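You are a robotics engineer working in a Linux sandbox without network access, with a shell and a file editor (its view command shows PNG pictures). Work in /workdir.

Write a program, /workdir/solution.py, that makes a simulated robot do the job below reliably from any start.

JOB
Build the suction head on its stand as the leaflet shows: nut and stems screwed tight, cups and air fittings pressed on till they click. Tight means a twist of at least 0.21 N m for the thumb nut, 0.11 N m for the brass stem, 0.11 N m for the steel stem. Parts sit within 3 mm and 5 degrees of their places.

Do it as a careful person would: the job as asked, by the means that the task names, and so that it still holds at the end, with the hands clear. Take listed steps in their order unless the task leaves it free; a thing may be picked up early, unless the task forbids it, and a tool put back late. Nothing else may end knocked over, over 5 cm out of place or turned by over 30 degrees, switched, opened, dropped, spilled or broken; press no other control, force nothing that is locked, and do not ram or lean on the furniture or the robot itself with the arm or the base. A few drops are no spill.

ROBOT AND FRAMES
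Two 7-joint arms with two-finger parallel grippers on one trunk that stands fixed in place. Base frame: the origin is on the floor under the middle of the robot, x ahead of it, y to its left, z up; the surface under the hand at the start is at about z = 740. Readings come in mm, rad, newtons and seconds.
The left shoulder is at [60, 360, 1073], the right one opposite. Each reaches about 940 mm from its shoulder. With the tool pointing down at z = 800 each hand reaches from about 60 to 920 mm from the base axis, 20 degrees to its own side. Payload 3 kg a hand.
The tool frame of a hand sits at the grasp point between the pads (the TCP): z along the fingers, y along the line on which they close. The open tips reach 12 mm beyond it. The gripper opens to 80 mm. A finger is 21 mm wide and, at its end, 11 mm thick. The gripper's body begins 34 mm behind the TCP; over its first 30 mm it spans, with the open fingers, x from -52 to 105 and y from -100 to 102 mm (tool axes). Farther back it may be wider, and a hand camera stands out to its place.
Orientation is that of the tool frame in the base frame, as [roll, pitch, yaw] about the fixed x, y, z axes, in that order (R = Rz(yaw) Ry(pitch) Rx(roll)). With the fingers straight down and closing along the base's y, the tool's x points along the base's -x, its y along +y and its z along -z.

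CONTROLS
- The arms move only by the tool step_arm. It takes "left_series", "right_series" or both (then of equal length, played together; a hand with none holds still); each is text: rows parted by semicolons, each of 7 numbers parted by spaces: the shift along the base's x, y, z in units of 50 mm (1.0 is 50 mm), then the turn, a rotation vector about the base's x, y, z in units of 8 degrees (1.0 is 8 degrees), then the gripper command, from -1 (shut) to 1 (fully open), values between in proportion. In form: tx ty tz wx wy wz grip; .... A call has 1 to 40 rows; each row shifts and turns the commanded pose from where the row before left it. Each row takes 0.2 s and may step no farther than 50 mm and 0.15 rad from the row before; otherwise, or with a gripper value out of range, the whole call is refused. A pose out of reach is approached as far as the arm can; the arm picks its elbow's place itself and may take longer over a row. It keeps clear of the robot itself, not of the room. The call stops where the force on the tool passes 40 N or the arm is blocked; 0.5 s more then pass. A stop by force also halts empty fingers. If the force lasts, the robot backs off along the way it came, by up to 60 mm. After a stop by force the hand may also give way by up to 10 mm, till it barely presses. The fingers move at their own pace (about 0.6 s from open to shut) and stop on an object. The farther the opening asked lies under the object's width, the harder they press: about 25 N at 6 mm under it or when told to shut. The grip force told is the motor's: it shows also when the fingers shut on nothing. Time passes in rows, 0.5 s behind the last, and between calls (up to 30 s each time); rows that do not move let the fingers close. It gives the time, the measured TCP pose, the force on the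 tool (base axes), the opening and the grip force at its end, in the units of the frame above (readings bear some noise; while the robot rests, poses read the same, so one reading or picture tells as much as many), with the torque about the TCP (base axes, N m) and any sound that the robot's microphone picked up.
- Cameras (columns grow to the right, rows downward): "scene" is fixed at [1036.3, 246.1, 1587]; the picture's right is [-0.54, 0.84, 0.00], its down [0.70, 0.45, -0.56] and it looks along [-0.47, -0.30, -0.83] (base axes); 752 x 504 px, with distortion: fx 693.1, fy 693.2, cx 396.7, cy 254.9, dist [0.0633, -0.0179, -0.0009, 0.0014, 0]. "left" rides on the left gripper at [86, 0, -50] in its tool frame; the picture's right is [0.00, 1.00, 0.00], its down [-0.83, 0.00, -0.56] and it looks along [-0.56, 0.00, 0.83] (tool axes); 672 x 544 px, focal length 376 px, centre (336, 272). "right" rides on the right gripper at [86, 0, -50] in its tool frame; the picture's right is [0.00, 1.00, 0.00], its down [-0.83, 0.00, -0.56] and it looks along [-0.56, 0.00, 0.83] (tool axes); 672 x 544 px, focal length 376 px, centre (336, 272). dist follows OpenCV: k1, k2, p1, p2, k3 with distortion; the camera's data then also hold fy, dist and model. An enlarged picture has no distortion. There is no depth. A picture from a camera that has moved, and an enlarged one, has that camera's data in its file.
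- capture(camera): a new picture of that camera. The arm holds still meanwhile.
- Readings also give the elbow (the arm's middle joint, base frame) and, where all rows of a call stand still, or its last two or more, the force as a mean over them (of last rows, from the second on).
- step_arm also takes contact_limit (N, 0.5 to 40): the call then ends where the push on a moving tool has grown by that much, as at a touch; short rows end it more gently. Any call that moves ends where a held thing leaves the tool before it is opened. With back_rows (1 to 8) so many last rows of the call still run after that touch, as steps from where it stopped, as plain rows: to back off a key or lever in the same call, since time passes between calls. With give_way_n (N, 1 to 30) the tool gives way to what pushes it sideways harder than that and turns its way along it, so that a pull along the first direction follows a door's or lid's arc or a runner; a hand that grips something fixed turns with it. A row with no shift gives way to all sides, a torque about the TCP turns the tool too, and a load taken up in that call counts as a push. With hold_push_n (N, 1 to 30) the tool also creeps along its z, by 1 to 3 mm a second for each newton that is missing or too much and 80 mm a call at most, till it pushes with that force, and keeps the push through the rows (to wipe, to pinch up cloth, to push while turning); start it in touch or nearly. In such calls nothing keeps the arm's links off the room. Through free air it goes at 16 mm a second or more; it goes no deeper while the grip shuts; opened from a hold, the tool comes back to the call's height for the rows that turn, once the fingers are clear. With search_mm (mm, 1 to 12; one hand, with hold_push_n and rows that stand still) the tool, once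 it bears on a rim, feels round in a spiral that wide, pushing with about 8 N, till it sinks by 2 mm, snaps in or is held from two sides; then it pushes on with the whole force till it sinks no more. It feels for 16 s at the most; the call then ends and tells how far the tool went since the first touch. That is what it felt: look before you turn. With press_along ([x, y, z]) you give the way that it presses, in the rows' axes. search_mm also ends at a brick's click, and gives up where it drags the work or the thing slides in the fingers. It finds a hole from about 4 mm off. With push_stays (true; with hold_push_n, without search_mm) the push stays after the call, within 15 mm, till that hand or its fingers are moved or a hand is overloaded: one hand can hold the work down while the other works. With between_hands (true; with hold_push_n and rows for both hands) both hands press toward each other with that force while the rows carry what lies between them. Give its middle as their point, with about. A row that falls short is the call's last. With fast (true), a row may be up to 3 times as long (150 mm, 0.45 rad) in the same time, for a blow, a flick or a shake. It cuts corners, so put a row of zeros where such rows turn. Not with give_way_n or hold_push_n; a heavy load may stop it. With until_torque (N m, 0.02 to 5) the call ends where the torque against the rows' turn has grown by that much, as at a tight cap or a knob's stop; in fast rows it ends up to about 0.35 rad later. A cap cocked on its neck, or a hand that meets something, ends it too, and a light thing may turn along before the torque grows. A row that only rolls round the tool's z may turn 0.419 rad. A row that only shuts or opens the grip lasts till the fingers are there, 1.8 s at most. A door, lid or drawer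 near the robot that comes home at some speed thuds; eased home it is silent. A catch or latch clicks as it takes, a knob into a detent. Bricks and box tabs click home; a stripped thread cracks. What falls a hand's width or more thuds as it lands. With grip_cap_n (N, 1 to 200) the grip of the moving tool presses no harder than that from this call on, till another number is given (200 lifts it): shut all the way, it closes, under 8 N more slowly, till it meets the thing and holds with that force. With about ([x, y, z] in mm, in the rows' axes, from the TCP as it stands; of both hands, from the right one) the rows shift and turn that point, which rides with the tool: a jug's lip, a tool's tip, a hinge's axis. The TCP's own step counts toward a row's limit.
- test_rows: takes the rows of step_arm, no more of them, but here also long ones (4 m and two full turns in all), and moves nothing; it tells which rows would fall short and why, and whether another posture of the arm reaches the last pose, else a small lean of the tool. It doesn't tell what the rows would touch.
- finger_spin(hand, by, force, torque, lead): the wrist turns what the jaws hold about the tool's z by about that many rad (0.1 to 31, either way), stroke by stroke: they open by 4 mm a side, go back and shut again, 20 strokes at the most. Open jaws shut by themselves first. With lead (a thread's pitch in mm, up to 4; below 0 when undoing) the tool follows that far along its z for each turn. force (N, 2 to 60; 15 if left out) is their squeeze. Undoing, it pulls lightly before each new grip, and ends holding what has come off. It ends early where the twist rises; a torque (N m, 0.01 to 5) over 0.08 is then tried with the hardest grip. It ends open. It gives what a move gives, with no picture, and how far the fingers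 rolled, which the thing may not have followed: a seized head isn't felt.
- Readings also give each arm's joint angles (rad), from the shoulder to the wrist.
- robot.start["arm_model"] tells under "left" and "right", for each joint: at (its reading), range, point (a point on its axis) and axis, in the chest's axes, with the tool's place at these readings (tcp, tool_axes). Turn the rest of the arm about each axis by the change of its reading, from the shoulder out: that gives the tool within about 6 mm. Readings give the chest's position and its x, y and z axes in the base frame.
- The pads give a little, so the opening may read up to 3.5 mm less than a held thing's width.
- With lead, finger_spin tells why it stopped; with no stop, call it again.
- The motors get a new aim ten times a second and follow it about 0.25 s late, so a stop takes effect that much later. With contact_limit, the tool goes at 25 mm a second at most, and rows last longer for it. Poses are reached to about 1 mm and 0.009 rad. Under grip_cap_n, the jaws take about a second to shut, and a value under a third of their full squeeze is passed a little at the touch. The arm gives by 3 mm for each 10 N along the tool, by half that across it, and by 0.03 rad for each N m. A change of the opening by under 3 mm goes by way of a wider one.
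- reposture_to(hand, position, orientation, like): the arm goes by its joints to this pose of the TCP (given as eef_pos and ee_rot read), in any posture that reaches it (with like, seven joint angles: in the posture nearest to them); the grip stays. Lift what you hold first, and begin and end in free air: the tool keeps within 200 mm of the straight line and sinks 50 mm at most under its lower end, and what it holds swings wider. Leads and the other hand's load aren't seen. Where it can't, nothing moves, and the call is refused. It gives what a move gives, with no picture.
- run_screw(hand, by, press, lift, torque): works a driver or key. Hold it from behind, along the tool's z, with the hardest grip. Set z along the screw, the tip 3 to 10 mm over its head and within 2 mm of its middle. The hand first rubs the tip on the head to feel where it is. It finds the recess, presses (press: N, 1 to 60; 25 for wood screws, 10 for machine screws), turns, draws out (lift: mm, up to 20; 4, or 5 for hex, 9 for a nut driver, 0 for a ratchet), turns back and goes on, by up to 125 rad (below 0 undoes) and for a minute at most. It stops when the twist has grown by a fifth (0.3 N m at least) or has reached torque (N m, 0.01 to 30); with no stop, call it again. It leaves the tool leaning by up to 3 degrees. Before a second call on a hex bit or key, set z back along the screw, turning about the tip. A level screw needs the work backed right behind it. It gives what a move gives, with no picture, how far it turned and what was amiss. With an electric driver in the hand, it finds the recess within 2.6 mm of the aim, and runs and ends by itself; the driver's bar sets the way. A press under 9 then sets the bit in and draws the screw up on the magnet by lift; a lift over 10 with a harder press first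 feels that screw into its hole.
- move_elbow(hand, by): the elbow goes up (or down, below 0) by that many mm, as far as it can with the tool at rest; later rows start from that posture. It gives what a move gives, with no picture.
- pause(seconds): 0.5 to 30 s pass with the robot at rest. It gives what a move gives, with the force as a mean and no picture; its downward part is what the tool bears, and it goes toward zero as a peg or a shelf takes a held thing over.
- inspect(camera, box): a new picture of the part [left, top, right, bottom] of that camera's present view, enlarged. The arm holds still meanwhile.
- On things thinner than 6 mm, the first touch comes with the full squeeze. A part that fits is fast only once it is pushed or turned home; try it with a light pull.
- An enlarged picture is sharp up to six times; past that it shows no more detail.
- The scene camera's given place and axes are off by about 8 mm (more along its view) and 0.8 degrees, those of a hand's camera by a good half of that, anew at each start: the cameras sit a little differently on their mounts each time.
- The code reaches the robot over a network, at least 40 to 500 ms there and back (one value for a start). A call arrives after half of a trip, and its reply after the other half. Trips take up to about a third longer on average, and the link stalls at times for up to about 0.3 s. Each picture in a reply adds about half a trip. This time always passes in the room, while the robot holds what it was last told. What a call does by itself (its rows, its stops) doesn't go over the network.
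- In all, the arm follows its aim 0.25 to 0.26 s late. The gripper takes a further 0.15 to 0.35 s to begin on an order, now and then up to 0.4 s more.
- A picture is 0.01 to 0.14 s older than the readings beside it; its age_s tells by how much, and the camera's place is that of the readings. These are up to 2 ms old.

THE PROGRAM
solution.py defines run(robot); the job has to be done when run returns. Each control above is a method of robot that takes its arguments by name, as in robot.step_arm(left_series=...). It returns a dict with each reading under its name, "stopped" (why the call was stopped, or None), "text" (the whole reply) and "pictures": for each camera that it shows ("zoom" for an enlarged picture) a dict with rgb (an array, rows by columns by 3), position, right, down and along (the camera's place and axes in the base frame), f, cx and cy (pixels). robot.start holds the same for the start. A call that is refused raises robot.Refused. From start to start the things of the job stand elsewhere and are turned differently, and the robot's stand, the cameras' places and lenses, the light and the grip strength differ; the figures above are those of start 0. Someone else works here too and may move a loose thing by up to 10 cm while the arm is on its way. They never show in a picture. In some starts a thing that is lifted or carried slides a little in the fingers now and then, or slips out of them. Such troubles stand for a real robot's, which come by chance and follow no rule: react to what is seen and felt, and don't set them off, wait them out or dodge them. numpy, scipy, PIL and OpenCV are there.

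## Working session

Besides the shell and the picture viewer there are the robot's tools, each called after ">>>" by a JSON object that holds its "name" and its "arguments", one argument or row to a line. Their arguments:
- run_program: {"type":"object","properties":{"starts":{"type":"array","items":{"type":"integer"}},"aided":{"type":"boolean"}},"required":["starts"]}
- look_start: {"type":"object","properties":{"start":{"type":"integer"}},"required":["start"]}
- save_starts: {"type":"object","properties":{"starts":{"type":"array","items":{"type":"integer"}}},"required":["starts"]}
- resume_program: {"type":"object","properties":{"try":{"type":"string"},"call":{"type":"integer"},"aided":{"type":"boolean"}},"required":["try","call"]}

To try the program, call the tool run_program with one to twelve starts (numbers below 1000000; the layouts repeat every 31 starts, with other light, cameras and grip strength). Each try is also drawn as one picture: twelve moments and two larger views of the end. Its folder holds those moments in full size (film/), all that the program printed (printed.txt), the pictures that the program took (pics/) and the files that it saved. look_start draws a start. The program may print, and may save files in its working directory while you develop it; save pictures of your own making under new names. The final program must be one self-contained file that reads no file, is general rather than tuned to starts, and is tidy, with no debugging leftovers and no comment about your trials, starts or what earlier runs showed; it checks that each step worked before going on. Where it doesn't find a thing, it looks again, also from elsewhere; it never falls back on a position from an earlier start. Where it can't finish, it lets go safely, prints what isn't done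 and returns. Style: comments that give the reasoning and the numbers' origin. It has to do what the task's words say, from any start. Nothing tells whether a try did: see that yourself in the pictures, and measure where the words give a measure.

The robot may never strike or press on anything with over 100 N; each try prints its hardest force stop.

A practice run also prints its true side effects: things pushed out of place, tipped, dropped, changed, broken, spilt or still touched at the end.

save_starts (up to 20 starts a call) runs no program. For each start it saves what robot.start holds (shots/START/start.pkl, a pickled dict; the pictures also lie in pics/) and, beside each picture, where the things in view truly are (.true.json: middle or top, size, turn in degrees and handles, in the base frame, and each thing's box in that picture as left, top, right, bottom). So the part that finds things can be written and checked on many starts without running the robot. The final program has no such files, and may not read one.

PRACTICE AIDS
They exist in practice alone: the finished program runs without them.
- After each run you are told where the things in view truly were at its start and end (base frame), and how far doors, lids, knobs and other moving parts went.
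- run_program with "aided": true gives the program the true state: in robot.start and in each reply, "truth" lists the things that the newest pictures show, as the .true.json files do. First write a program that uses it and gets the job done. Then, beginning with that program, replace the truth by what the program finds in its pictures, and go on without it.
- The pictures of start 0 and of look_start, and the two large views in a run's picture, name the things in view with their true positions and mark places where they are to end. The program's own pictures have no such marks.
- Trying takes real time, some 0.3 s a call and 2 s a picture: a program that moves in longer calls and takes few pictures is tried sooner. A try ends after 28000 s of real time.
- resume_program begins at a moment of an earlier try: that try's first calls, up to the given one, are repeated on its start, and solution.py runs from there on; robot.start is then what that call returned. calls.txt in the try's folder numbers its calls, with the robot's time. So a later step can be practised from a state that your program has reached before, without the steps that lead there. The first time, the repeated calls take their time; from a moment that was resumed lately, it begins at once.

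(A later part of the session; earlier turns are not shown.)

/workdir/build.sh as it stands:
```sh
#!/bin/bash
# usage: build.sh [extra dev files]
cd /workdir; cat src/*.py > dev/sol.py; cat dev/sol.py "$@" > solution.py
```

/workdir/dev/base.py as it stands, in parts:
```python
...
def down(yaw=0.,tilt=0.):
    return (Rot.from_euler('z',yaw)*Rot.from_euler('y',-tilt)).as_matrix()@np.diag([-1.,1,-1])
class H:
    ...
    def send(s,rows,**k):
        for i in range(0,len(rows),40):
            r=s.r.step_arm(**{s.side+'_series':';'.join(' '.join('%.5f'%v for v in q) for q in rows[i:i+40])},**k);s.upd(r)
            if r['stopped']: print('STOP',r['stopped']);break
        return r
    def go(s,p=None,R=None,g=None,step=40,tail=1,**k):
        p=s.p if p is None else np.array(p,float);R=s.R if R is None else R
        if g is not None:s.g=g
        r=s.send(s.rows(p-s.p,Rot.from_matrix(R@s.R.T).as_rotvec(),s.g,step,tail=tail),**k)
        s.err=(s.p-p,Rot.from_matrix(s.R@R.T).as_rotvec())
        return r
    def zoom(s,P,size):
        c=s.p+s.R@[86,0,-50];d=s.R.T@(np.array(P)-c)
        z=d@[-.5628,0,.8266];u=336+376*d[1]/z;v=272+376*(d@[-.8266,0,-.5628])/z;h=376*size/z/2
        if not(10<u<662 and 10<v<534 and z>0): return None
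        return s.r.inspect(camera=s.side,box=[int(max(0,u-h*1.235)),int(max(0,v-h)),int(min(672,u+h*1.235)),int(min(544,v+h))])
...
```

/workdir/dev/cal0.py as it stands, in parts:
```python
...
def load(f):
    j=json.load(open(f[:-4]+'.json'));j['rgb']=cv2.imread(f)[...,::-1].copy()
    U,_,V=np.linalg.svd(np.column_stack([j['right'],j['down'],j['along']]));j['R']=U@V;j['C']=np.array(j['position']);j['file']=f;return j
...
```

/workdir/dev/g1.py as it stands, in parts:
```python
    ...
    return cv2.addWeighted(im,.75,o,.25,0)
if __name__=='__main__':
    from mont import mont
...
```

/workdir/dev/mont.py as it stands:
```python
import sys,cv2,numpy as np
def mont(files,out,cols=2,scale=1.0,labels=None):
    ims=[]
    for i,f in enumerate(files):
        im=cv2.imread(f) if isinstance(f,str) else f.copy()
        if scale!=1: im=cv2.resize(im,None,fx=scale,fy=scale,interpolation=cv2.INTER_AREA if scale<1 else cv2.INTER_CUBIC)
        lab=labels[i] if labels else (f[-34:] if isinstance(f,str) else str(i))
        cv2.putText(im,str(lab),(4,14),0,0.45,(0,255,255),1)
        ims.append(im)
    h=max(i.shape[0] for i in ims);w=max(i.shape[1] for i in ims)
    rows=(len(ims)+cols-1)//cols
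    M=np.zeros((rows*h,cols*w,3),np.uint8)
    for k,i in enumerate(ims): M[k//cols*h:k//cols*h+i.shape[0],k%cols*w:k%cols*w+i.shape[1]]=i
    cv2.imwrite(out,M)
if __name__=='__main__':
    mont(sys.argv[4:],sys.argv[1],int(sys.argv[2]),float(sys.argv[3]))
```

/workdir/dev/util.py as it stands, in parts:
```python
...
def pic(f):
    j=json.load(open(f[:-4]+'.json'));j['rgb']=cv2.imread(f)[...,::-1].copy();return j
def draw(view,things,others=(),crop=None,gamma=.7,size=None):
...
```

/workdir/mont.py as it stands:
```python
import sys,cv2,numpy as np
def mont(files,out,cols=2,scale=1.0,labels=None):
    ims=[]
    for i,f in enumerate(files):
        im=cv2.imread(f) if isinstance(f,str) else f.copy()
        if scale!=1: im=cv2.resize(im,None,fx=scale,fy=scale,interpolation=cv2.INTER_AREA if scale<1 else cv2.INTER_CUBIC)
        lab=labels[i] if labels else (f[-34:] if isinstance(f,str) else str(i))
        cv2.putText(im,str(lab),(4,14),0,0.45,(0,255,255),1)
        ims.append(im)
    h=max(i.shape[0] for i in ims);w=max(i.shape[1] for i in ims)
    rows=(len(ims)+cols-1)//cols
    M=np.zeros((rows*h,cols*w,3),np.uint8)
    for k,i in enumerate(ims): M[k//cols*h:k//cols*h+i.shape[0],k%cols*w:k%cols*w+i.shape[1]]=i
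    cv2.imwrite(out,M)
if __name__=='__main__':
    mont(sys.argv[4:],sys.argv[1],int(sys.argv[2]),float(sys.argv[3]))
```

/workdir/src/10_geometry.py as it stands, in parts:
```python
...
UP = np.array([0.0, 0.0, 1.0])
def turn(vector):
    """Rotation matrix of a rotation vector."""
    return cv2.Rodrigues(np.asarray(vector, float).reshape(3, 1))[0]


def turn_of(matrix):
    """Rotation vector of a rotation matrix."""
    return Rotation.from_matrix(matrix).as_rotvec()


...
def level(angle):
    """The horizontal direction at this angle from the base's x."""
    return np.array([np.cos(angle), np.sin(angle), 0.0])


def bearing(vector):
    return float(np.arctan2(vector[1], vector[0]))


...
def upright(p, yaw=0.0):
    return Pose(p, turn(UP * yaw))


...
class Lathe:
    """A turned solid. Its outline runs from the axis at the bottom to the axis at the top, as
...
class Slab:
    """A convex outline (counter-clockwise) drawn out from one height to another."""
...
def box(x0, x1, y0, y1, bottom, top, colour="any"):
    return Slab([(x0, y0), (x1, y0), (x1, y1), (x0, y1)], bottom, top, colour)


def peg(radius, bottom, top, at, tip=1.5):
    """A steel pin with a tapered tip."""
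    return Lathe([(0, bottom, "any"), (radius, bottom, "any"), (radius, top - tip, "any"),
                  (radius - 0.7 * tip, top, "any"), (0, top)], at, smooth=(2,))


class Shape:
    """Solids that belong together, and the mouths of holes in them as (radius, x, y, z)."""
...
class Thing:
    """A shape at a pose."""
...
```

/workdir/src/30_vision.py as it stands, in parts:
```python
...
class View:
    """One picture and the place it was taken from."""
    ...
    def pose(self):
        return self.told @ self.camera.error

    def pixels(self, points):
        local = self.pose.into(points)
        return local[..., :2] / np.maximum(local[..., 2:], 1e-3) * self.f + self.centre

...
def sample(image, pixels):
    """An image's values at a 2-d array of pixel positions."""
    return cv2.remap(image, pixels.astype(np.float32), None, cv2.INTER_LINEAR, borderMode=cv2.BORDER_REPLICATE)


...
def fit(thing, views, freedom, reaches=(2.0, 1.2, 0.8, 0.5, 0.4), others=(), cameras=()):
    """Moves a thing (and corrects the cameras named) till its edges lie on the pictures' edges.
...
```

```bash
cd /workdir; cat > dev/e1.py <<'E'
def look(h,P,d,size,yaw=0,tilt=0,off=(0,0)):
    R=down(yaw,tilt);P=np.array(P,float)
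    p=P-R@(np.array([-.5628,0,.8266])*d+[86,0,-50]+off[0]*np.array([0,1,0])+off[1]*np.array([-.8266,0,-.5628]))
    h.go(p,R)
    return h.zoom(P,size)
def run(robot):
    L=H(robot,'left');Rr=H(robot,'right')
    Rr.go([330,-380,1200],down(0))
    D=np.array([684,50,770])
    look(L,D,180,90,0,-.3)
    log=[];rng=np.random.default_rng(0);cmd=np.zeros(3)
    for i in range(20):
        d=[np.zeros(3),np.array([.3,0,0]),np.array([0,.3,0]),rng.normal(0,1,3),rng.normal(0,3,3)][i//4]
        if i%4==3 and i>8: d=-cmd
        cmd=cmd+d
        L.send([list(d/50)+[0,0,0,1]]+[[0]*6+[1]]*2)
        r=L.zoom(D,90);p=r['pictures']['zoom']
        log.append((cmd,L.p,L.R,p,L.last['left_joint angles']))
    pickle.dump(log,open('log.pkl','wb'))
    # hand from the sides
    L.go([520,150,1050],down(0))
    Rr.go([400,-200,1200],down(0))
    c=L.p+[0,0,70]
    look(Rr,c,380,380,1.2,0.973)
    L.go(R=down(-.37),g=-.5);Rr.zoom(c,380);print('hand',L.p,L.w);Rr.zoom(L.p,110)
    L.go(R=down(1.2));Rr.zoom(c,380);Rr.zoom(L.p,110);print('hand',L.p,L.w)
    L.go(R=down(-1.94));Rr.zoom(c,380);Rr.zoom(L.p,110);print('hand',L.p,L.w)
    L.go(R=down(0))
    for P,z,w,yaw in (([445,110],768,18,0),([345,-106],768,22,-1.2),([464,-172],764,34,-1.3),([615,-138],764,24,-1.2),([617,-26],763,14,0)):
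        Rr.go([330,-380,1200],down(0),step=45)
        g=min(1,(w+16)/40-1)
        L.go(P+[900],down(yaw),g);L.go(P+[z+45]);L.go(P+[z],step=10);
        r=L.send([[0]*6+[-1]]);L.g=-1
        print(P,L.p,L.w,r['left_finger_force'])
        p0=L.p.copy();R0=L.R.copy()
        L.go(L.p+[0,0,120],step=25)
        L.go([520,150,1100],down(1.2))
        L.zoom(L.p,80)
        c=L.p+[0,0,0]
        look(Rr,c,250,90,1.2,0.973)
        Rr.go([330,-380,1200],down(0),step=45)
        L.go(p0+[0,0,120],R0);L.go(p0+[0,0,10]);L.go(p0,step=5,contact_limit=3)
        L.send([[0]*6+[g]]);L.g=g;L.go(L.p+[0,0,120],step=20)
E
cat dev/base.py dev/e1.py > solution.py
```

```text
(no output)
```

>>> {"name": "run_program", "arguments": {
  "starts": [3],
  "aided": true
}}

```text
start 3: the program ran to its end; ended at 199 s after 137 calls; force stops 0; side effects: none; picture: runs/008_start3/film.png
truly, at the start (base frame, mm): tool flange middle [708.0, -50.0, 772.0], turned 19.0 degrees; spacer middle [722.0, 125.0, 747.0], turned 153.0 degrees; tool arm middle [766.0, -134.0, 745.0], turned 179.0 degrees; thick washer middle [779.0, 41.0, 744.0], turned 3.0 degrees; brass stem middle [345.0, -106.0, 770.0], turned -17.0 degrees; suction cup middle [464.0, -172.0, 753.0], turned 169.0 degrees; steel stem middle [445.0, 110.0, 770.0], turned 107.0 degrees; suction cup middle [615.0, -138.0, 753.0], turned -72.0 degrees; air fitting middle [617.0, -26.0, 754.0], turned 94.0 degrees; air fitting middle [379.0, -191.0, 754.0], turned -18.0 degrees; thumb nut middle [854.0, -40.0, 749.0], turned -154.0 degrees; leaflet middle [566.0, -320.0, 873.0], turned 178.0 degrees
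truly, at the end (base frame, mm): tool flange middle [708.0, -50.0, 772.0], turned 19.0 degrees; spacer middle [722.0, 125.0, 747.0], turned 153.0 degrees; tool arm middle [766.0, -134.0, 745.0], turned 179.0 degrees; thick washer middle [779.0, 41.0, 744.0], turned 3.0 degrees; brass stem middle [348.0, -106.0, 770.0], turned -17.0 degrees; suction cup middle [466.0, -171.0, 753.0], turned 169.0 degrees; steel stem middle [445.0, 109.0, 770.0], turned 107.0 degrees; suction cup middle [614.0, -139.0, 753.0], turned -72.0 degrees; air fitting middle [617.0, -27.0, 755.0], turned 95.0 degrees; air fitting middle [379.0, -191.0, 754.0], turned -18.0 degrees; thumb nut middle [854.0, -40.0, 749.0], turned -154.0 degrees; leaflet middle [566.0, -320.0, 873.0], turned 178.0 degrees
STOP stopped in row 9 (right hand): the arm was blocked (forearm on something outside); the commanded pose is now the measured one
hand [ 518.2  150.6 1051.8] 19.6
hand [ 518.7  151.5 1051.5] 19.6
hand [ 517.7  153.2 1051.6] 19.6
[445, 110] [445.5 110.1 768. ] 16.8 34.1
STOP stopped in row 4 (left hand): the force on the tool changed by as much as was asked; the commanded pose now lies on the row's line, as far along as the tool got
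[345, -106] [ 346.5 -106.6  768.3] 20.7 33.8
[464, -172] [ 466.1 -172.2  765.5] 31.7 34.0
[615, -138] [ 614.4 -137.2  762.6] 22.2 34.4
[617, -26] [617.  -26.3 761.7] 13.0 33.9
STOP stopped in row 3 (left hand): the force on the tool changed by as much as was asked; the commanded pose now lies on the row's line, as far along as the tool got
```

```bash
cd /workdir; ls runs/008_start3; ls runs/008_start3/pics/*zoom.png | xargs -n1 basename | tr '\n' ' '
```

```text
calls.txt
film
film.png
log.pkl
pics
printed.txt
solution.py
003_zoom.png 006_zoom.png 008_zoom.png 010_zoom.png 012_zoom.png 015_zoom.png 017_zoom.png 019_zoom.png 021_zoom.png 024_zoom.png 026_zoom.png 028_zoom.png 030_zoom.png 033_zoom.png 035_zoom.png 037_zoom.png 039_zoom.png 042_zoom.png 044_zoom.png 046_zoom.png 048_zoom.png 053_zoom.png 056_zoom.png 057_zoom.png 059_zoom.png 060_zoom.png 063_zoom.png 064_zoom.png 075_zoom.png 078_zoom.png 096_zoom.png 098_zoom.png 116_zoom.png 119_zoom.png 136_zoom.png 138_zoom.png 154_zoom.png 157_zoom.png 
```

```bash
cd /workdir; cat > dev/g3.py <<'E'
from util import *
cl,cr=pickle.load(open('dev/cams3.pkl','rb'))
log=pickle.load(open('runs/008_start3/log.pkl','rb'))
S=Shape([box(-46,199,-44.6,44.6,0,10.2),Lathe([(0,10,'o'),(31.85,10,'o'),(31.85,29.9,'o'),(30.3,30.9,'o'),(0,30.9)]),peg(2.95,30.9,38.6,(18,0)),peg(2.95,30.9,38.6,(-18,0))],spacing=30)
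P0=upright([684,49.6,739.3],-3.139)
for i,(cmd,p,R,pc,q) in enumerate(log):
    v=View(pc,cl);t=Thing(S,P0);fit(t,[v],[3,3,0,0,0,0],(1.5,1,.6,.4,.4))
    if i==0:p0=p;R0=R
    print(cmd,p-p0-cmd,'rot',1e3*turn_of(R@R0.T).round(4),'mount',R.T@(v.told.p-p),'stand',(t.pose.p-P0.p)[:2])
E
python3 dev/g3.py; python3 mont.py v/a.png 4 0.7 $(ls runs/008_start3/pics/*zoom.png | tail -17 | head -7)
```

```text
[0. 0. 0.] [0. 0. 0.] rot [0. 0. 0.] mount [ 86.354  -0.413 -50.575] stand [ 0.304 -0.136]
[0. 0. 0.] [0. 0. 0.] rot [0. 0. 0.] mount [ 86.354  -0.413 -50.575] stand [ 0.31  -0.153]
[0. 0. 0.] [0. 0. 0.] rot [0. 0. 0.] mount [ 86.354  -0.413 -50.575] stand [ 0.328 -0.127]
[0. 0. 0.] [0. 0. 0.] rot [0. 0. 0.] mount [ 86.354  -0.413 -50.575] stand [ 0.309 -0.143]
[0.3 0.  0. ] [0.7 0.5 0. ] rot [0. 0. 0.] mount [ 86.574  -0.614 -50.612] stand [ 0.162 -0.164]
[0.6 0.  0. ] [0.4 0.4 0. ] rot [0. 0. 0.] mount [ 86.574  -0.514 -50.612] stand [ 0.155 -0.17 ]
[0.9 0.  0. ] [ 1.   0.7 -0.1] rot [0. 0. 0.] mount [ 86.604  -0.514 -50.708] stand [ 0.135 -0.144]
[1.2 0.  0. ] [ 1.7  0.9 -0.1] rot [0. 0. 0.] mount [ 86.825  -0.215 -50.744] stand [-0.02  -0.022]
[1.2 0.3 0. ] [1.7 0.6 0.1] rot [0. 0. 0.] mount [ 86.766  -0.315 -50.553] stand [-0.012 -0.09 ]
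[1.2 0.6 0. ] [1.7 0.3 0. ] rot [0. 0. 0.] mount [ 86.796  -0.215 -50.648] stand [-0.03  -0.011]
[1.2 0.9 0. ] [ 1.7 -0.   0. ] rot [0. 0. 0.] mount [ 86.796  -0.215 -50.648] stand [-0.027 -0.003]
[0. 0. 0.] [ 1.2 -0.1  0.2] rot [0. 0. 0.] mount [ 86.737  -0.115 -50.457] stand [ 0.201 -0.05 ]
[ 1.004 -0.618  1.822] [ 2.096  0.218 -0.122] rot [0. 0. 0.] mount [ 87.015  -0.515 -50.686] stand [ 0.211 -0.247]
[1.053 1.384 2.011] [ 1.947  0.416 -0.311] rot [0. 0. 0.] mount [ 86.509  -0.314 -50.737] stand [ 0.267 -0.129]
[-0.225  2.015  2.592] [2.125 0.785 0.108] rot [0. 0. 0.] mount [ 86.794  -0.715 -50.649] stand [ 0.145 -0.202]
[0. 0. 0.] [2.2 0.8 0.1] rot [0. 0. 0.] mount [ 86.566  -0.713 -50.928] stand [ 0.235 -0.192]
[-4.205  1.508  2.969] [ 2.205 -0.108  0.431] rot [0. 0. 0.] mount [ 86.471  -0.413 -50.957] stand [ 0.23  -0.242]
[-8.046 -0.631  4.832] [2.546 0.831 0.768] rot [0. 0. 0.] mount [ 86.545  -0.514 -50.516] stand [ 0.201 -0.156]
[-7.718 -0.858  5.439] [1.818 0.358 0.161] rot [0. 0. 0.] mount [ 86.912  -0.514 -51.031] stand [ 0.158 -0.154]
[0. 0. 0.] [1.3 0.6 0.5] rot [0. 0. 0.] mount [ 86.669  -0.614 -50.583] stand [ 0.106 -0.292]
```

View /workdir/v/a.png

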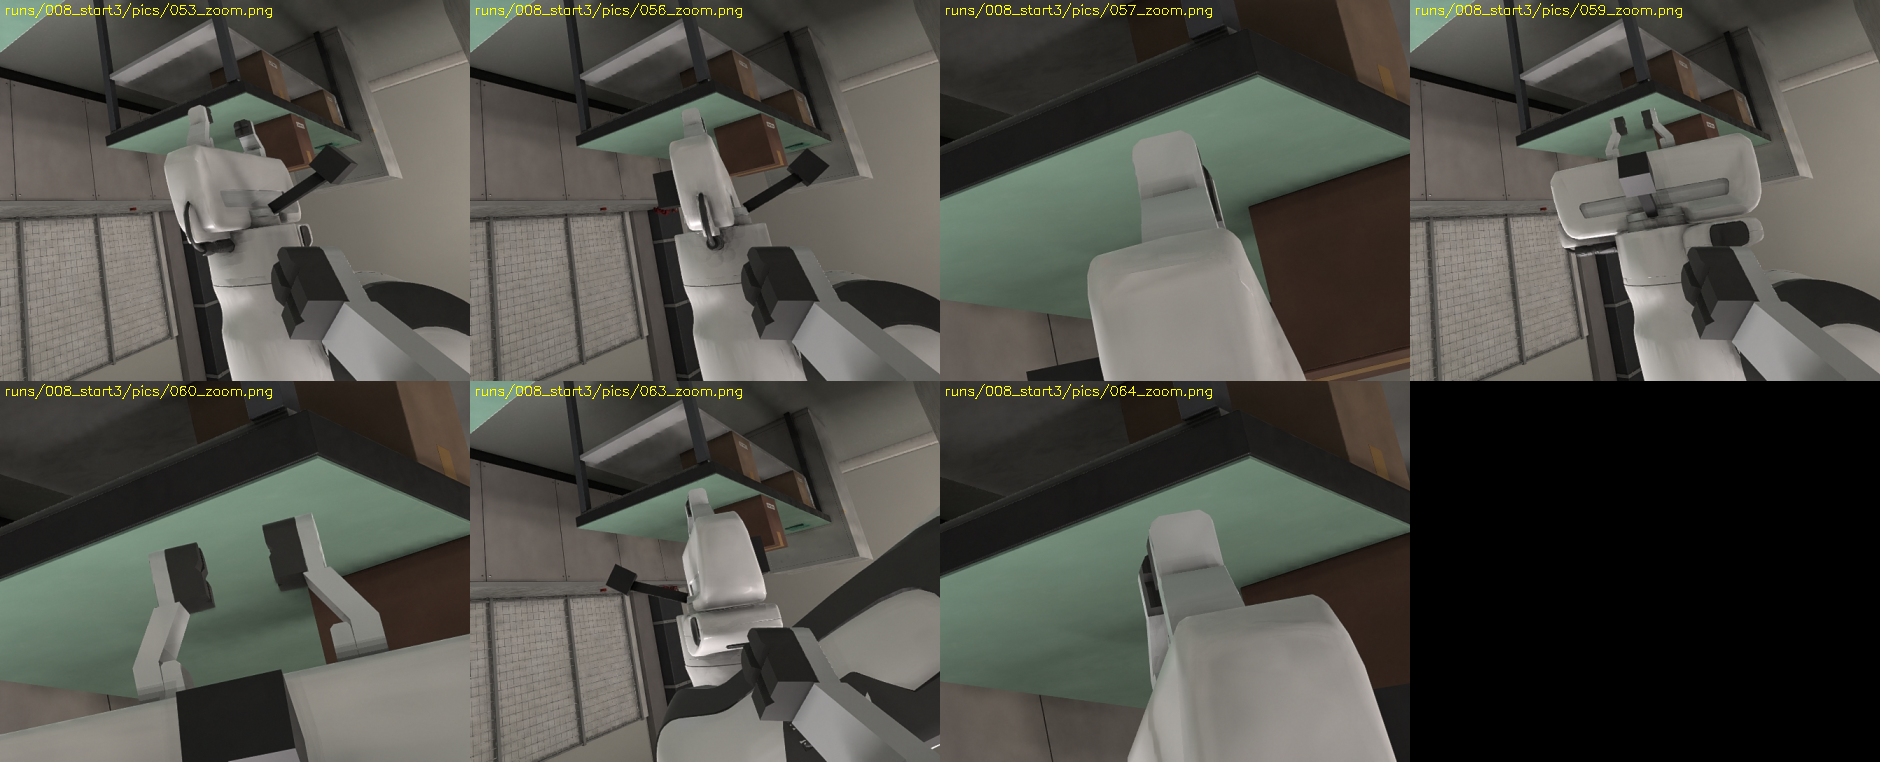

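```bash
cd /workdir; cat > dev/g4.py <<'E'
from util import *
cl,cr=pickle.load(open('dev/cams3.pkl','rb'))
def ortho(v,O,ex,ey,xr,yr,s,grid=5):
    U,W=np.meshgrid(np.arange(xr[0],xr[1],1/s),np.arange(yr[1],yr[0],-1/s))
    im=sample(v.rgb,v.pixels(np.array(O)+U[...,None]*np.array(ex)+W[...,None]*np.array(ey)))[...,::-1]
    im=np.ascontiguousarray((255*(im/255.)**.55).astype('u1'));o=im.copy()
    for g in range(int(np.ceil(xr[0]/grid))*grid,int(xr[1])+1,grid):
        u=int(round((g-xr[0])*s));cv2.line(o,(u,0),(u,im.shape[0]),(0,255,255),1)
        for q in(im,o):cv2.putText(q,str(g),(u+1,im.shape[0]-3),0,.35,(0,0,255))
    for g in range(int(np.ceil(yr[0]/grid))*grid,int(yr[1])+1,grid):
        u=int(round((yr[1]-g)*s));cv2.line(o,(0,u),(im.shape[1],u),(0,255,255),1)
        for q in(im,o):cv2.putText(q,str(g),(1,u-1),0,.35,(0,0,255))
    return cv2.addWeighted(im,.7,o,.3,0)
if __name__=='__main__':
  ims=[]
  for a,b,h in((75,78,28),(96,98,28.3),(116,119,25.5),(136,138,22.6),(154,157,21.7)):
    A=View(pic(f'runs/008_start3/pics/{a:03d}_zoom.png'),cl);B=View(pic(f'runs/008_start3/pics/{b:03d}_zoom.png'),cr)
    Rt=A.told.R@np.array([[0,1,0],[-.8266,0,-.5628],[-.5628,0,.8266]]);tcp=A.told.p-Rt@[86.6,-.5,-50.7]
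    ims.append(ortho(B,tcp-UP*h,-level(bearing(B.pose.R[:,0])),UP,(-20,20),(-3,64),10))
  mont(ims,'v/a.png',5)
E
python3 dev/g4.py
```

```text
(no output)
```

View /workdir/v/a.png

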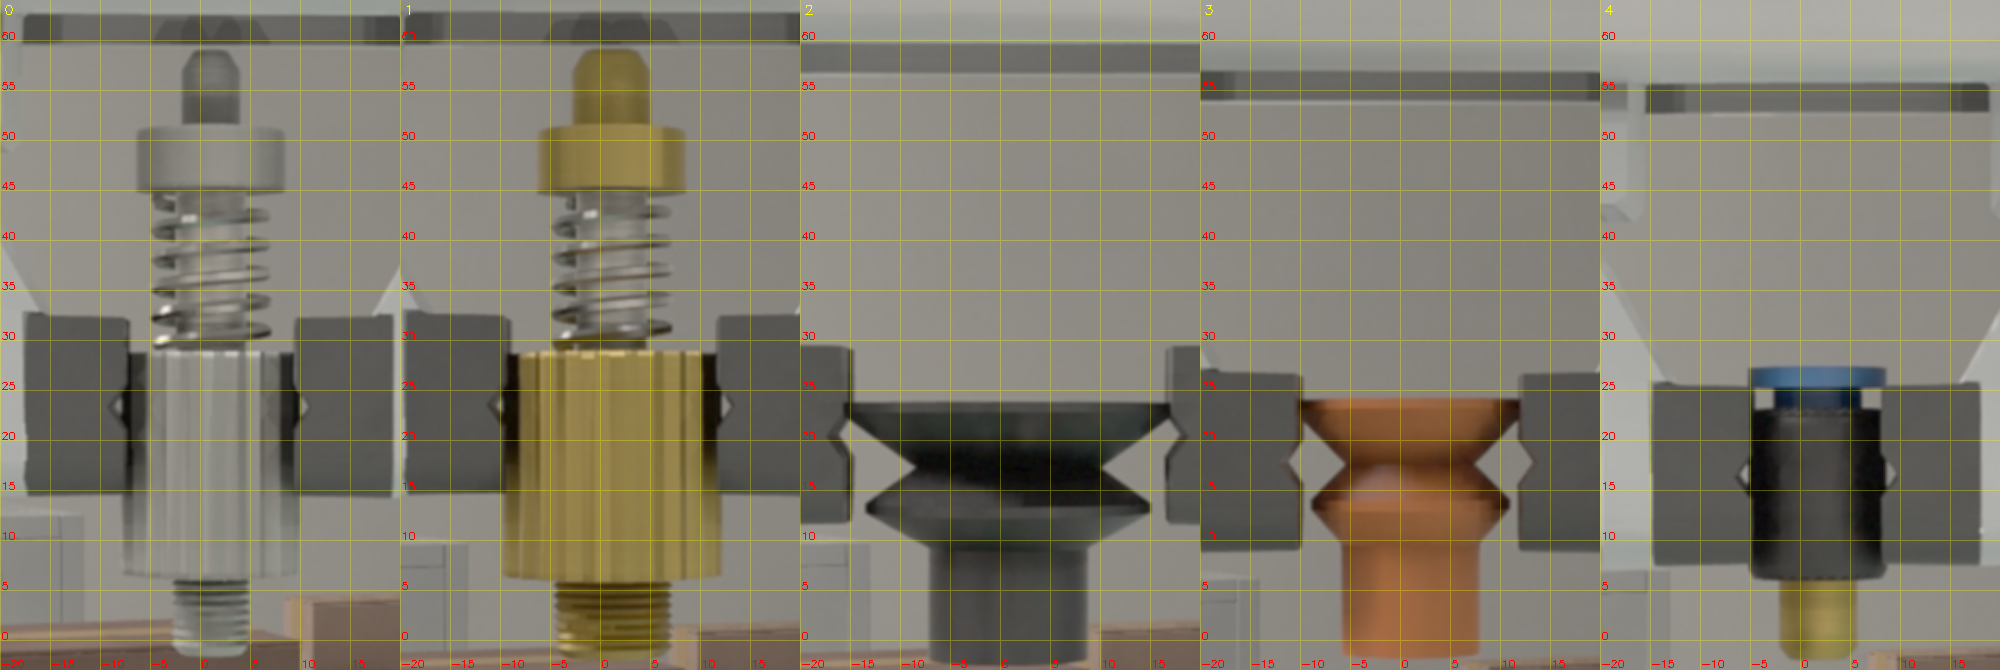

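```bash
cd /workdir; cat > dev/g5.py <<'E'
from g4 import *
from scipy.spatial.transform import Rotation as Rot
def down(yaw): return turn(UP*yaw)@np.diag([-1.,1,-1])
ims=[]
for b,yaw,p,ax in((56,-.37,[518.2,150.6,1051.8],0),(63,-1.94,[517.7,153.2,1051.6],0),(59,1.2,[518.7,151.5,1051.5],1)):
    B=View(pic(f'runs/008_start3/pics/{b:03d}_zoom.png'),cr);R=down(yaw)
    print((B.pose.p-p)@R)
    ims.append(ortho(B,p,R[:,ax],UP,(-120,120),(-20,190),2.6,20))
mont(ims,'v/a.png',3)
E
python3 dev/g5.py
```

```text
[  34.645 -418.87  -113.012]
[-421.029  -33.702 -113.212]
[ 419.953   34.544 -113.312]
```

View /workdir/v/a.png

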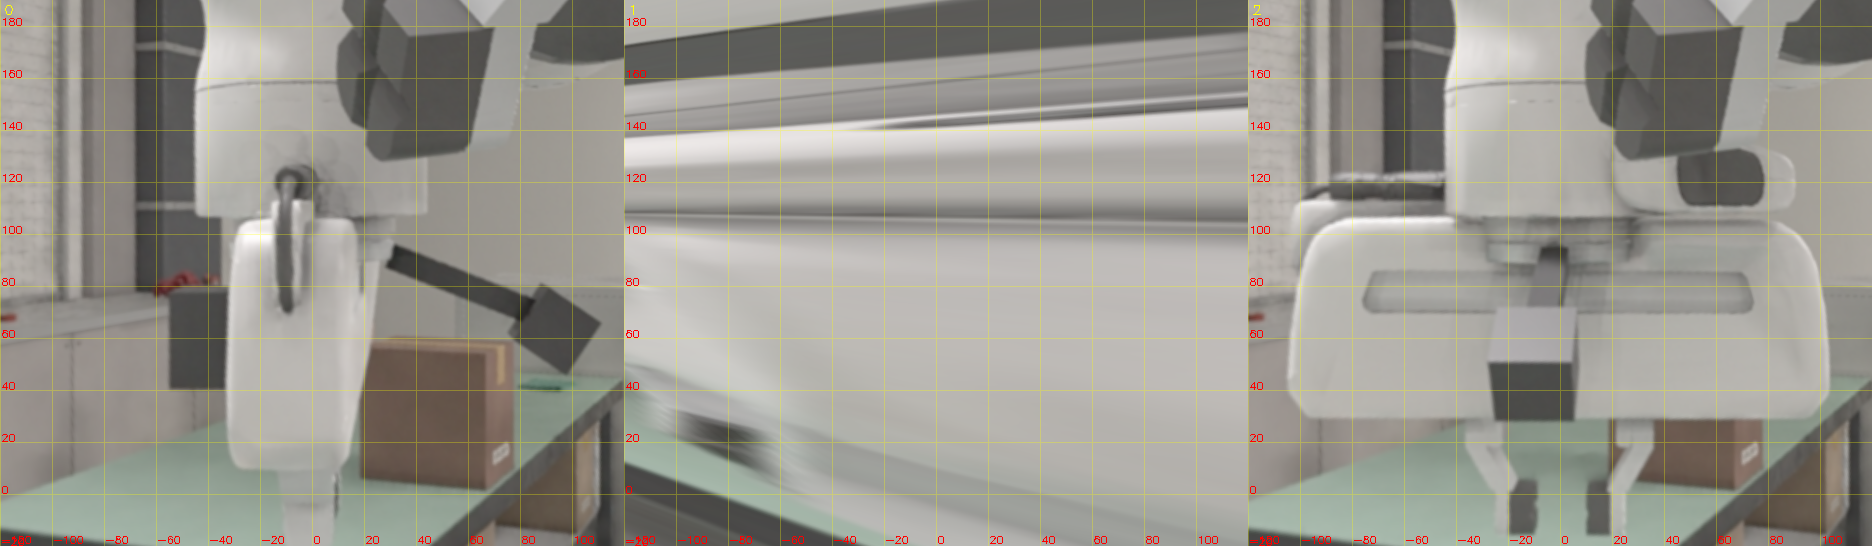

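```bash
cd /workdir; cat > src/20_shapes.py <<'E'
# ---------------------------------------------------------------------------
# The things of the job, as measured on the things themselves. z = 0 is each one's foot.
# ---------------------------------------------------------------------------

def one_colour(colour, outline, **options):
    return Lathe([(r, h, colour) for r, h in outline], **options)


def both_faces(height, holes):
    return [(r, x, y, z) for r, x, y in holes for z in (0, height)]


def stem_shape(colour, thread, knurl, barb):
    """Thread, knurled body, spring, collar and the barb that takes a cup."""
    return Shape([Lathe([(0, 0, colour), (thread, 0, colour), (thread, 7.7, colour), (knurl, 7.7, colour),
                         (knurl, 30.2, colour), (5.0, 30.2, "any"), (5.0, 46.2, colour), (7.4, 46.2, colour),
                         (7.4, 52.7, colour), (barb, 52.7, colour), (barb, 58.0, colour),
                         (barb - 1.3, 60.3, colour), (0, 60.3)], smooth=(5, 6, 10))], spacing=3)


def cup_shape(colour, neck, fold, waist, lip, floor):
    """Neck, one fold of bellows, and the lip with its hollow."""
    return Shape([one_colour(colour, [(0, 0), (neck, 0), (neck, 11.3), (fold, 15.3), (waist, 19.5), (lip, 24.7),
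                                      (lip, 25.6), (lip - 1, 25.6), (floor, 20.2), (0, 20.2)], smooth=(5, 7, 8))],
                 [(2.0, 0, 0, 20.2), (neck - 4, 0, 0, 0)], spacing=3)


def arm_outline():
    """Round a hub of radius 27 and, 166 mm on, a tip of radius 14."""
    side = np.arccos((27 - 14) / 166)
    return ([(level(a) * 14)[:2] + (166, 0) for a in np.linspace(-side, side, 11)]
            + [(level(a) * 27)[:2] for a in np.linspace(side, 2 * np.pi - side, 19)])


PIN_RADIUS = 18.0  # the stand's pins, the flange's dowels and their holes all lie on this circle
SEAT_TOP = 30.0
STAND = Shape([
    box(-46.2, 199, -44.6, 44.6, 0, 9.6, "slate"),
    one_colour("orange", [(0, 9.6), (31.85, 9.6), (31.85, SEAT_TOP - 1.2), (30.4, SEAT_TOP), (0, SEAT_TOP)]),
    peg(2.95, SEAT_TOP, 38, (PIN_RADIUS, 0)), peg(2.95, SEAT_TOP, 38, (-PIN_RADIUS, 0)),
    box(134.8, 158.4, -11.9, 11.9, 9.6, 61.8, "pale")],
    [(1.95, x, y, 14.3) for x in (-35.8, 187.6) for y in (-33, 33)], spacing=7)
TRAY_TOP = 16.0
TRAY = Shape([box(-85, 85, -55, 55, 0, TRAY_TOP, "grey"),
              peg(1.8, TRAY_TOP, 24, (-60, -30), 1), peg(1.8, TRAY_TOP, 24, (0, -30), 1),
              peg(4.3, TRAY_TOP, 20, (-30, 0), 0.8), peg(4.3, TRAY_TOP, 20, (30, 0), 0.8)],
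             [(7, -60, 30, TRAY_TOP), (5.2, 0, 30, TRAY_TOP), (5.2, 60, 30, TRAY_TOP), (5.2, 60, -30, TRAY_TOP)],
             spacing=7)
FLANGE = Shape([one_colour("blue", [(0, 0), (27.9, 0), (27.9, 17.8), (0, 17.8)]), peg(3.9, 17.8, 64, (0, 0)),
                peg(2.5, 17.8, 42, (0, PIN_RADIUS), 2), peg(2.5, 17.8, 42, (0, -PIN_RADIUS), 2)],
               [(3.3, x, 0, 0) for x in (-PIN_RADIUS, PIN_RADIUS)])
SPACER = Shape([one_colour("black", [(0, 0), (25.9, 0), (25.9, 13.8), (0, 13.8)])],
               both_faces(13.8, [(4.5, 0, 0), (3.0, 0, PIN_RADIUS), (3.0, 0, -PIN_RADIUS)]))
ARM = Shape([Slab(arm_outline(), 0, 10, "pale")],
            both_faces(10, [(4.5, 0, 0), (3.0, 0, PIN_RADIUS), (3.0, 0, -PIN_RADIUS),
                            (4.5, 52, 0), (6.3, 90, 0), (4.5, 128, 0), (4.5, 166, 0)]), spacing=5)
WASHER = Shape([one_colour("steel", [(0, 0), (15.9, 0), (15.9, 7.7), (0, 7.7)])],
               both_faces(7.7, [(4.6, 0, 0)]), spacing=3)
NUT = Shape([one_colour("red", [(0, 0), (10, 0), (10, 5), (14.6, 5), (14.6, 19), (0, 19)])],
            both_faces(19, [(4.2, 0, 0)]), spacing=3)
BRASS_STEM = stem_shape("brass", 5.8, 10.8, 3.9)
STEEL_STEM = stem_shape("steel", 3.8, 8.8, 2.9)
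BLACK_CUP = cup_shape("black", 8.0, 14.3, 9.3, 16.9, 4.0)
ORANGE_CUP = cup_shape("orange", 7.0, 10.0, 6.5, 11.9, 5.5)
FITTING = Shape([Lathe([(0, 0, "brass"), (3.9, 0, "brass"), (3.9, 8, "black"), (6.8, 8, "black"),
                        (6.8, 25, "black"), (4.4, 25, "any"), (4.4, 27.1, "sky"), (6.9, 27.1, "sky"),
                        (6.9, 29.1, "sky"), (0, 29.1)], smooth=(5, 6))], [(3.0, 0, 0, 29.1)], spacing=2.5)


E
./build.sh; cat > dev/g6.py <<'E'
from util import *
cl,cr=pickle.load(open('dev/cams3.pkl','rb'))
ims=[]
for k,S,p,yaw,sz in((5,FLANGE,[708,-50],19,85),(7,SPACER,[722,125],153,62),(9,WASHER,[779,41],0,42),(11,NUT,[854,-40],0,42),(14,FITTING,[617,-26],0,40),(16,ORANGE_CUP,[615,-138],0,40),(18,BLACK_CUP,[464,-172],0,45),(21,STEEL_STEM,[445,110],0,70),(27,ARM,[842.5,-135.3],179,230),(31,TRAY,[466,-90],180,190)):
    v=View(pic(f'runs/005_start3/pics/{k:03d}_zoom.png'),cl);t=Thing(S,upright(p+[740],np.radians(yaw)))
    s=fit(t,[v],[3,3,0,0,0,.1*(S in(FLANGE,SPACER,ARM,TRAY))]);print(k,round(s,2),t.pose.p,np.degrees(t.pose.yaw))
    ims.append(draw(v,[t],crop=(t.middle,sz),size=390))
mont(ims,'v/a.png',5)
E
python3 dev/g6.py
```

```text
5 0.81 [706.659 -50.791 740.   ] 19.801505828736406
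7 0.84 [720.531 124.312 740.   ] 153.3354295934754
9 0.96 [778.532  41.174 740.   ] -5.550166035969357e-12
11 0.77 [852.352 -40.134 740.   ] 1.799260016623192e-17
14 0.87 [615.564 -26.141 740.   ] -1.6172791579413976e-12
16 0.94 [ 614.136 -138.438  740.   ] 8.692348735567712e-17
18 0.86 [ 463.166 -172.012  740.   ] 7.108633797474219e-12
21 0.83 [443.553 109.425 740.   ] -6.507076080026407e-16
27 0.97 [ 840.904 -135.297  740.   ] 178.82801584111832
31 0.89 [463.746 -90.078 740.   ] -179.8610796806917
```

View /workdir/v/a.png

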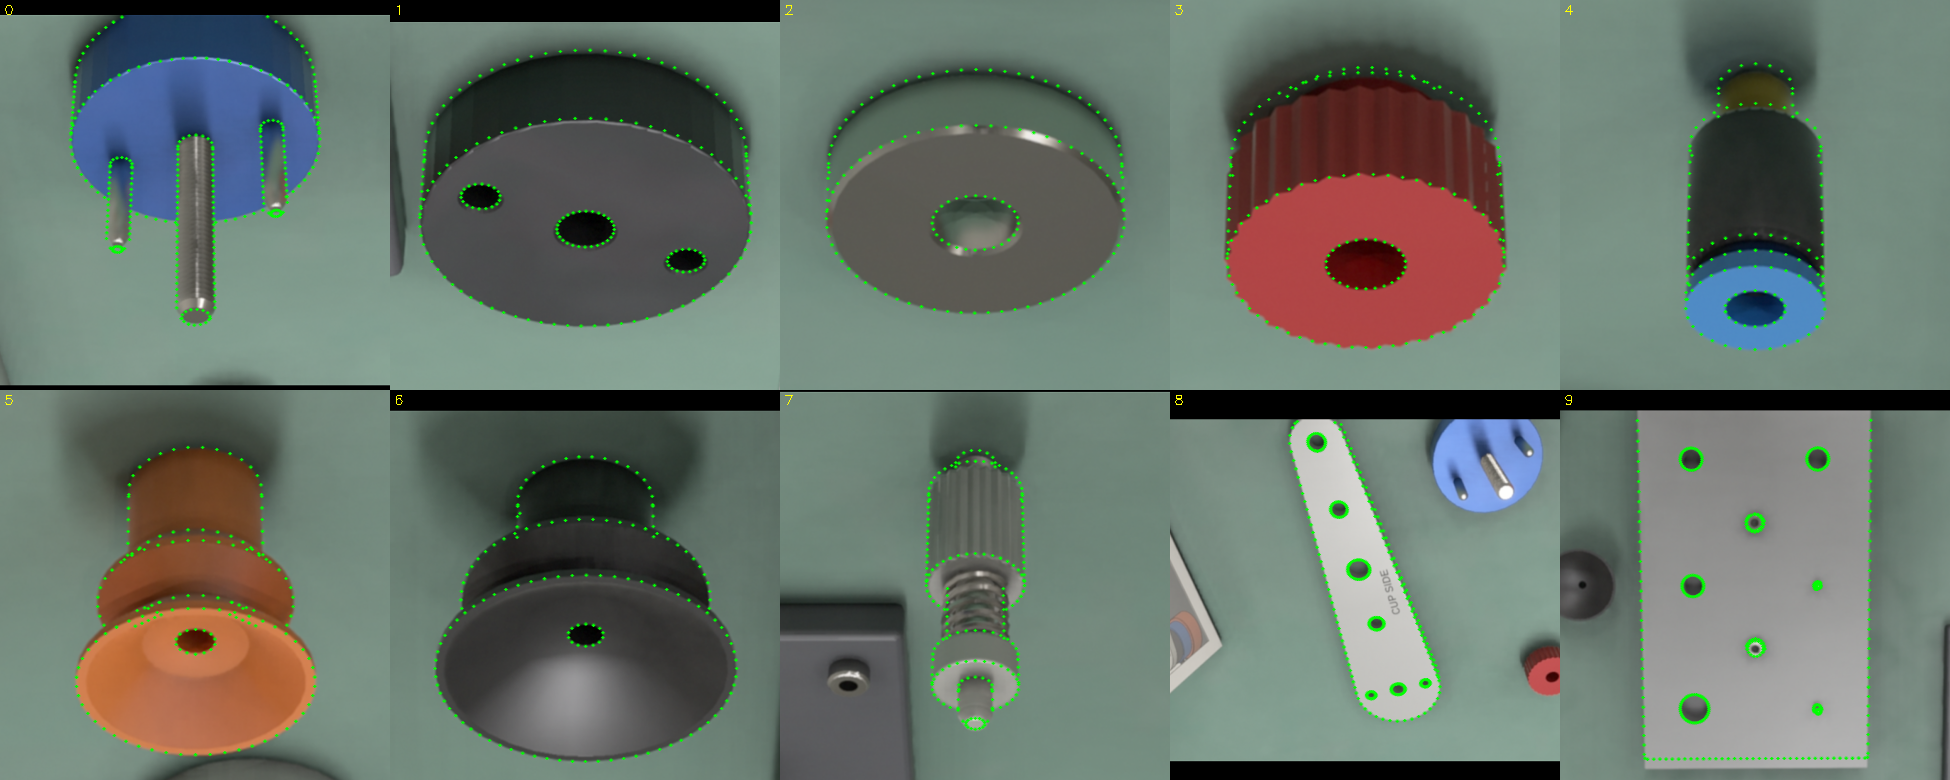

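```bash
cd /workdir; cat > dev/c1.py <<'E'
from util import *
for s in range(31):
    st=pickle.load(open(f'shots/{s}/start.pkl','rb'));out=''
    for c in('left','right'):
        im=cv2.GaussianBlur(st['pictures'][c]['rgb'].astype('f4'),(0,0),1)+4
        a=np.log(im[...,0]/im[...,1]);b=np.log(im[...,2]/im[...,1])
        m=(a+b<-.27)&(b<.1)&(a<0)&(im[...,1]>50)
        w=(im.mean(2)>150)&(abs(a)<.3)&(abs(b)<.3)
        out+=f' | {c} mat {m.mean():.2f} a {np.median(a[m]):.2f} b {np.median(b[m]):.2f} G {np.median(im[...,1][m]):.0f}'+(f' white {np.median(a[w]):.2f} {np.median(b[w]):.2f}' if w.sum()>500 else '')
    if s%2==0:print(s,out)
E
python3 dev/c1.py
```

```text
0  | left mat 0.23 a -0.21 b -0.21 G 109 white 0.03 -0.09 | right mat 0.29 a -0.22 b -0.15 G 85 white 0.02 -0.05
2  | left mat 0.23 a -0.27 b -0.08 G 125 white -0.02 0.01 | right mat 0.39 a -0.27 b -0.05 G 156 white -0.01 0.00
4  | left mat 0.29 a -0.22 b -0.15 G 121 white 0.03 -0.03 | right mat 0.24 a -0.20 b -0.12 G 172 white 0.03 -0.05
6  | left mat 0.26 a -0.24 b -0.14 G 144 white 0.01 -0.03 | right mat 0.31 a -0.28 b -0.13 G 126 white -0.01 -0.05
8  | left mat 0.27 a -0.26 b -0.10 G 117 white -0.01 -0.01 | right mat 0.32 a -0.20 b -0.13 G 114 white 0.06 -0.06
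10  | left mat 0.23 a -0.25 b -0.09 G 165 white -0.21 -0.07 | right mat 0.27 a -0.20 b -0.12 G 143 white 0.05 -0.06
12  | left mat 0.30 a -0.24 b -0.14 G 112 white 0.02 -0.07 | right mat 0.27 a -0.23 b -0.09 G 112 white 0.02 -0.03
14  | left mat 0.17 a -0.24 b -0.15 G 136 white 0.01 -0.03 | right mat 0.35 a -0.22 b -0.12 G 121 white 0.03 -0.04
16  | left mat 0.29 a -0.37 b -0.08 G 142 white -0.11 -0.00 | right mat 0.35 a -0.26 b -0.15 G 112 white 0.01 -0.08
18  | left mat 0.23 a -0.24 b -0.17 G 124 white 0.00 -0.05 | right mat 0.36 a -0.16 b -0.20 G 109 white 0.09 -0.12
20  | left mat 0.20 a -0.27 b -0.11 G 128 white -0.02 0.01 | right mat 0.23 a -0.17 b -0.14 G 141 white 0.07 -0.07
22  | left mat 0.25 a -0.26 b -0.15 G 146 white -0.01 -0.05 | right mat 0.37 a -0.28 b -0.10 G 156 white -0.02 -0.03
24  | left mat 0.30 a -0.21 b -0.16 G 123 white 0.03 -0.07 | right mat 0.35 a -0.26 b -0.15 G 116 white 0.00 -0.08
26  | left mat 0.26 a -0.22 b -0.18 G 145 white 0.01 -0.08 | right mat 0.32 a -0.23 b -0.15 G 128 white 0.02 -0.08
28  | left mat 0.23 a -0.25 b -0.16 G 143 white -0.01 -0.05 | right mat 0.41 a -0.23 b -0.17 G 151 white 0.02 -0.09
30  | left mat 0.26 a -0.23 b -0.17 G 111 white 0.01 -0.07 | right mat 0.29 a -0.23 b -0.13 G 118 white 0.03 -0.05
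```

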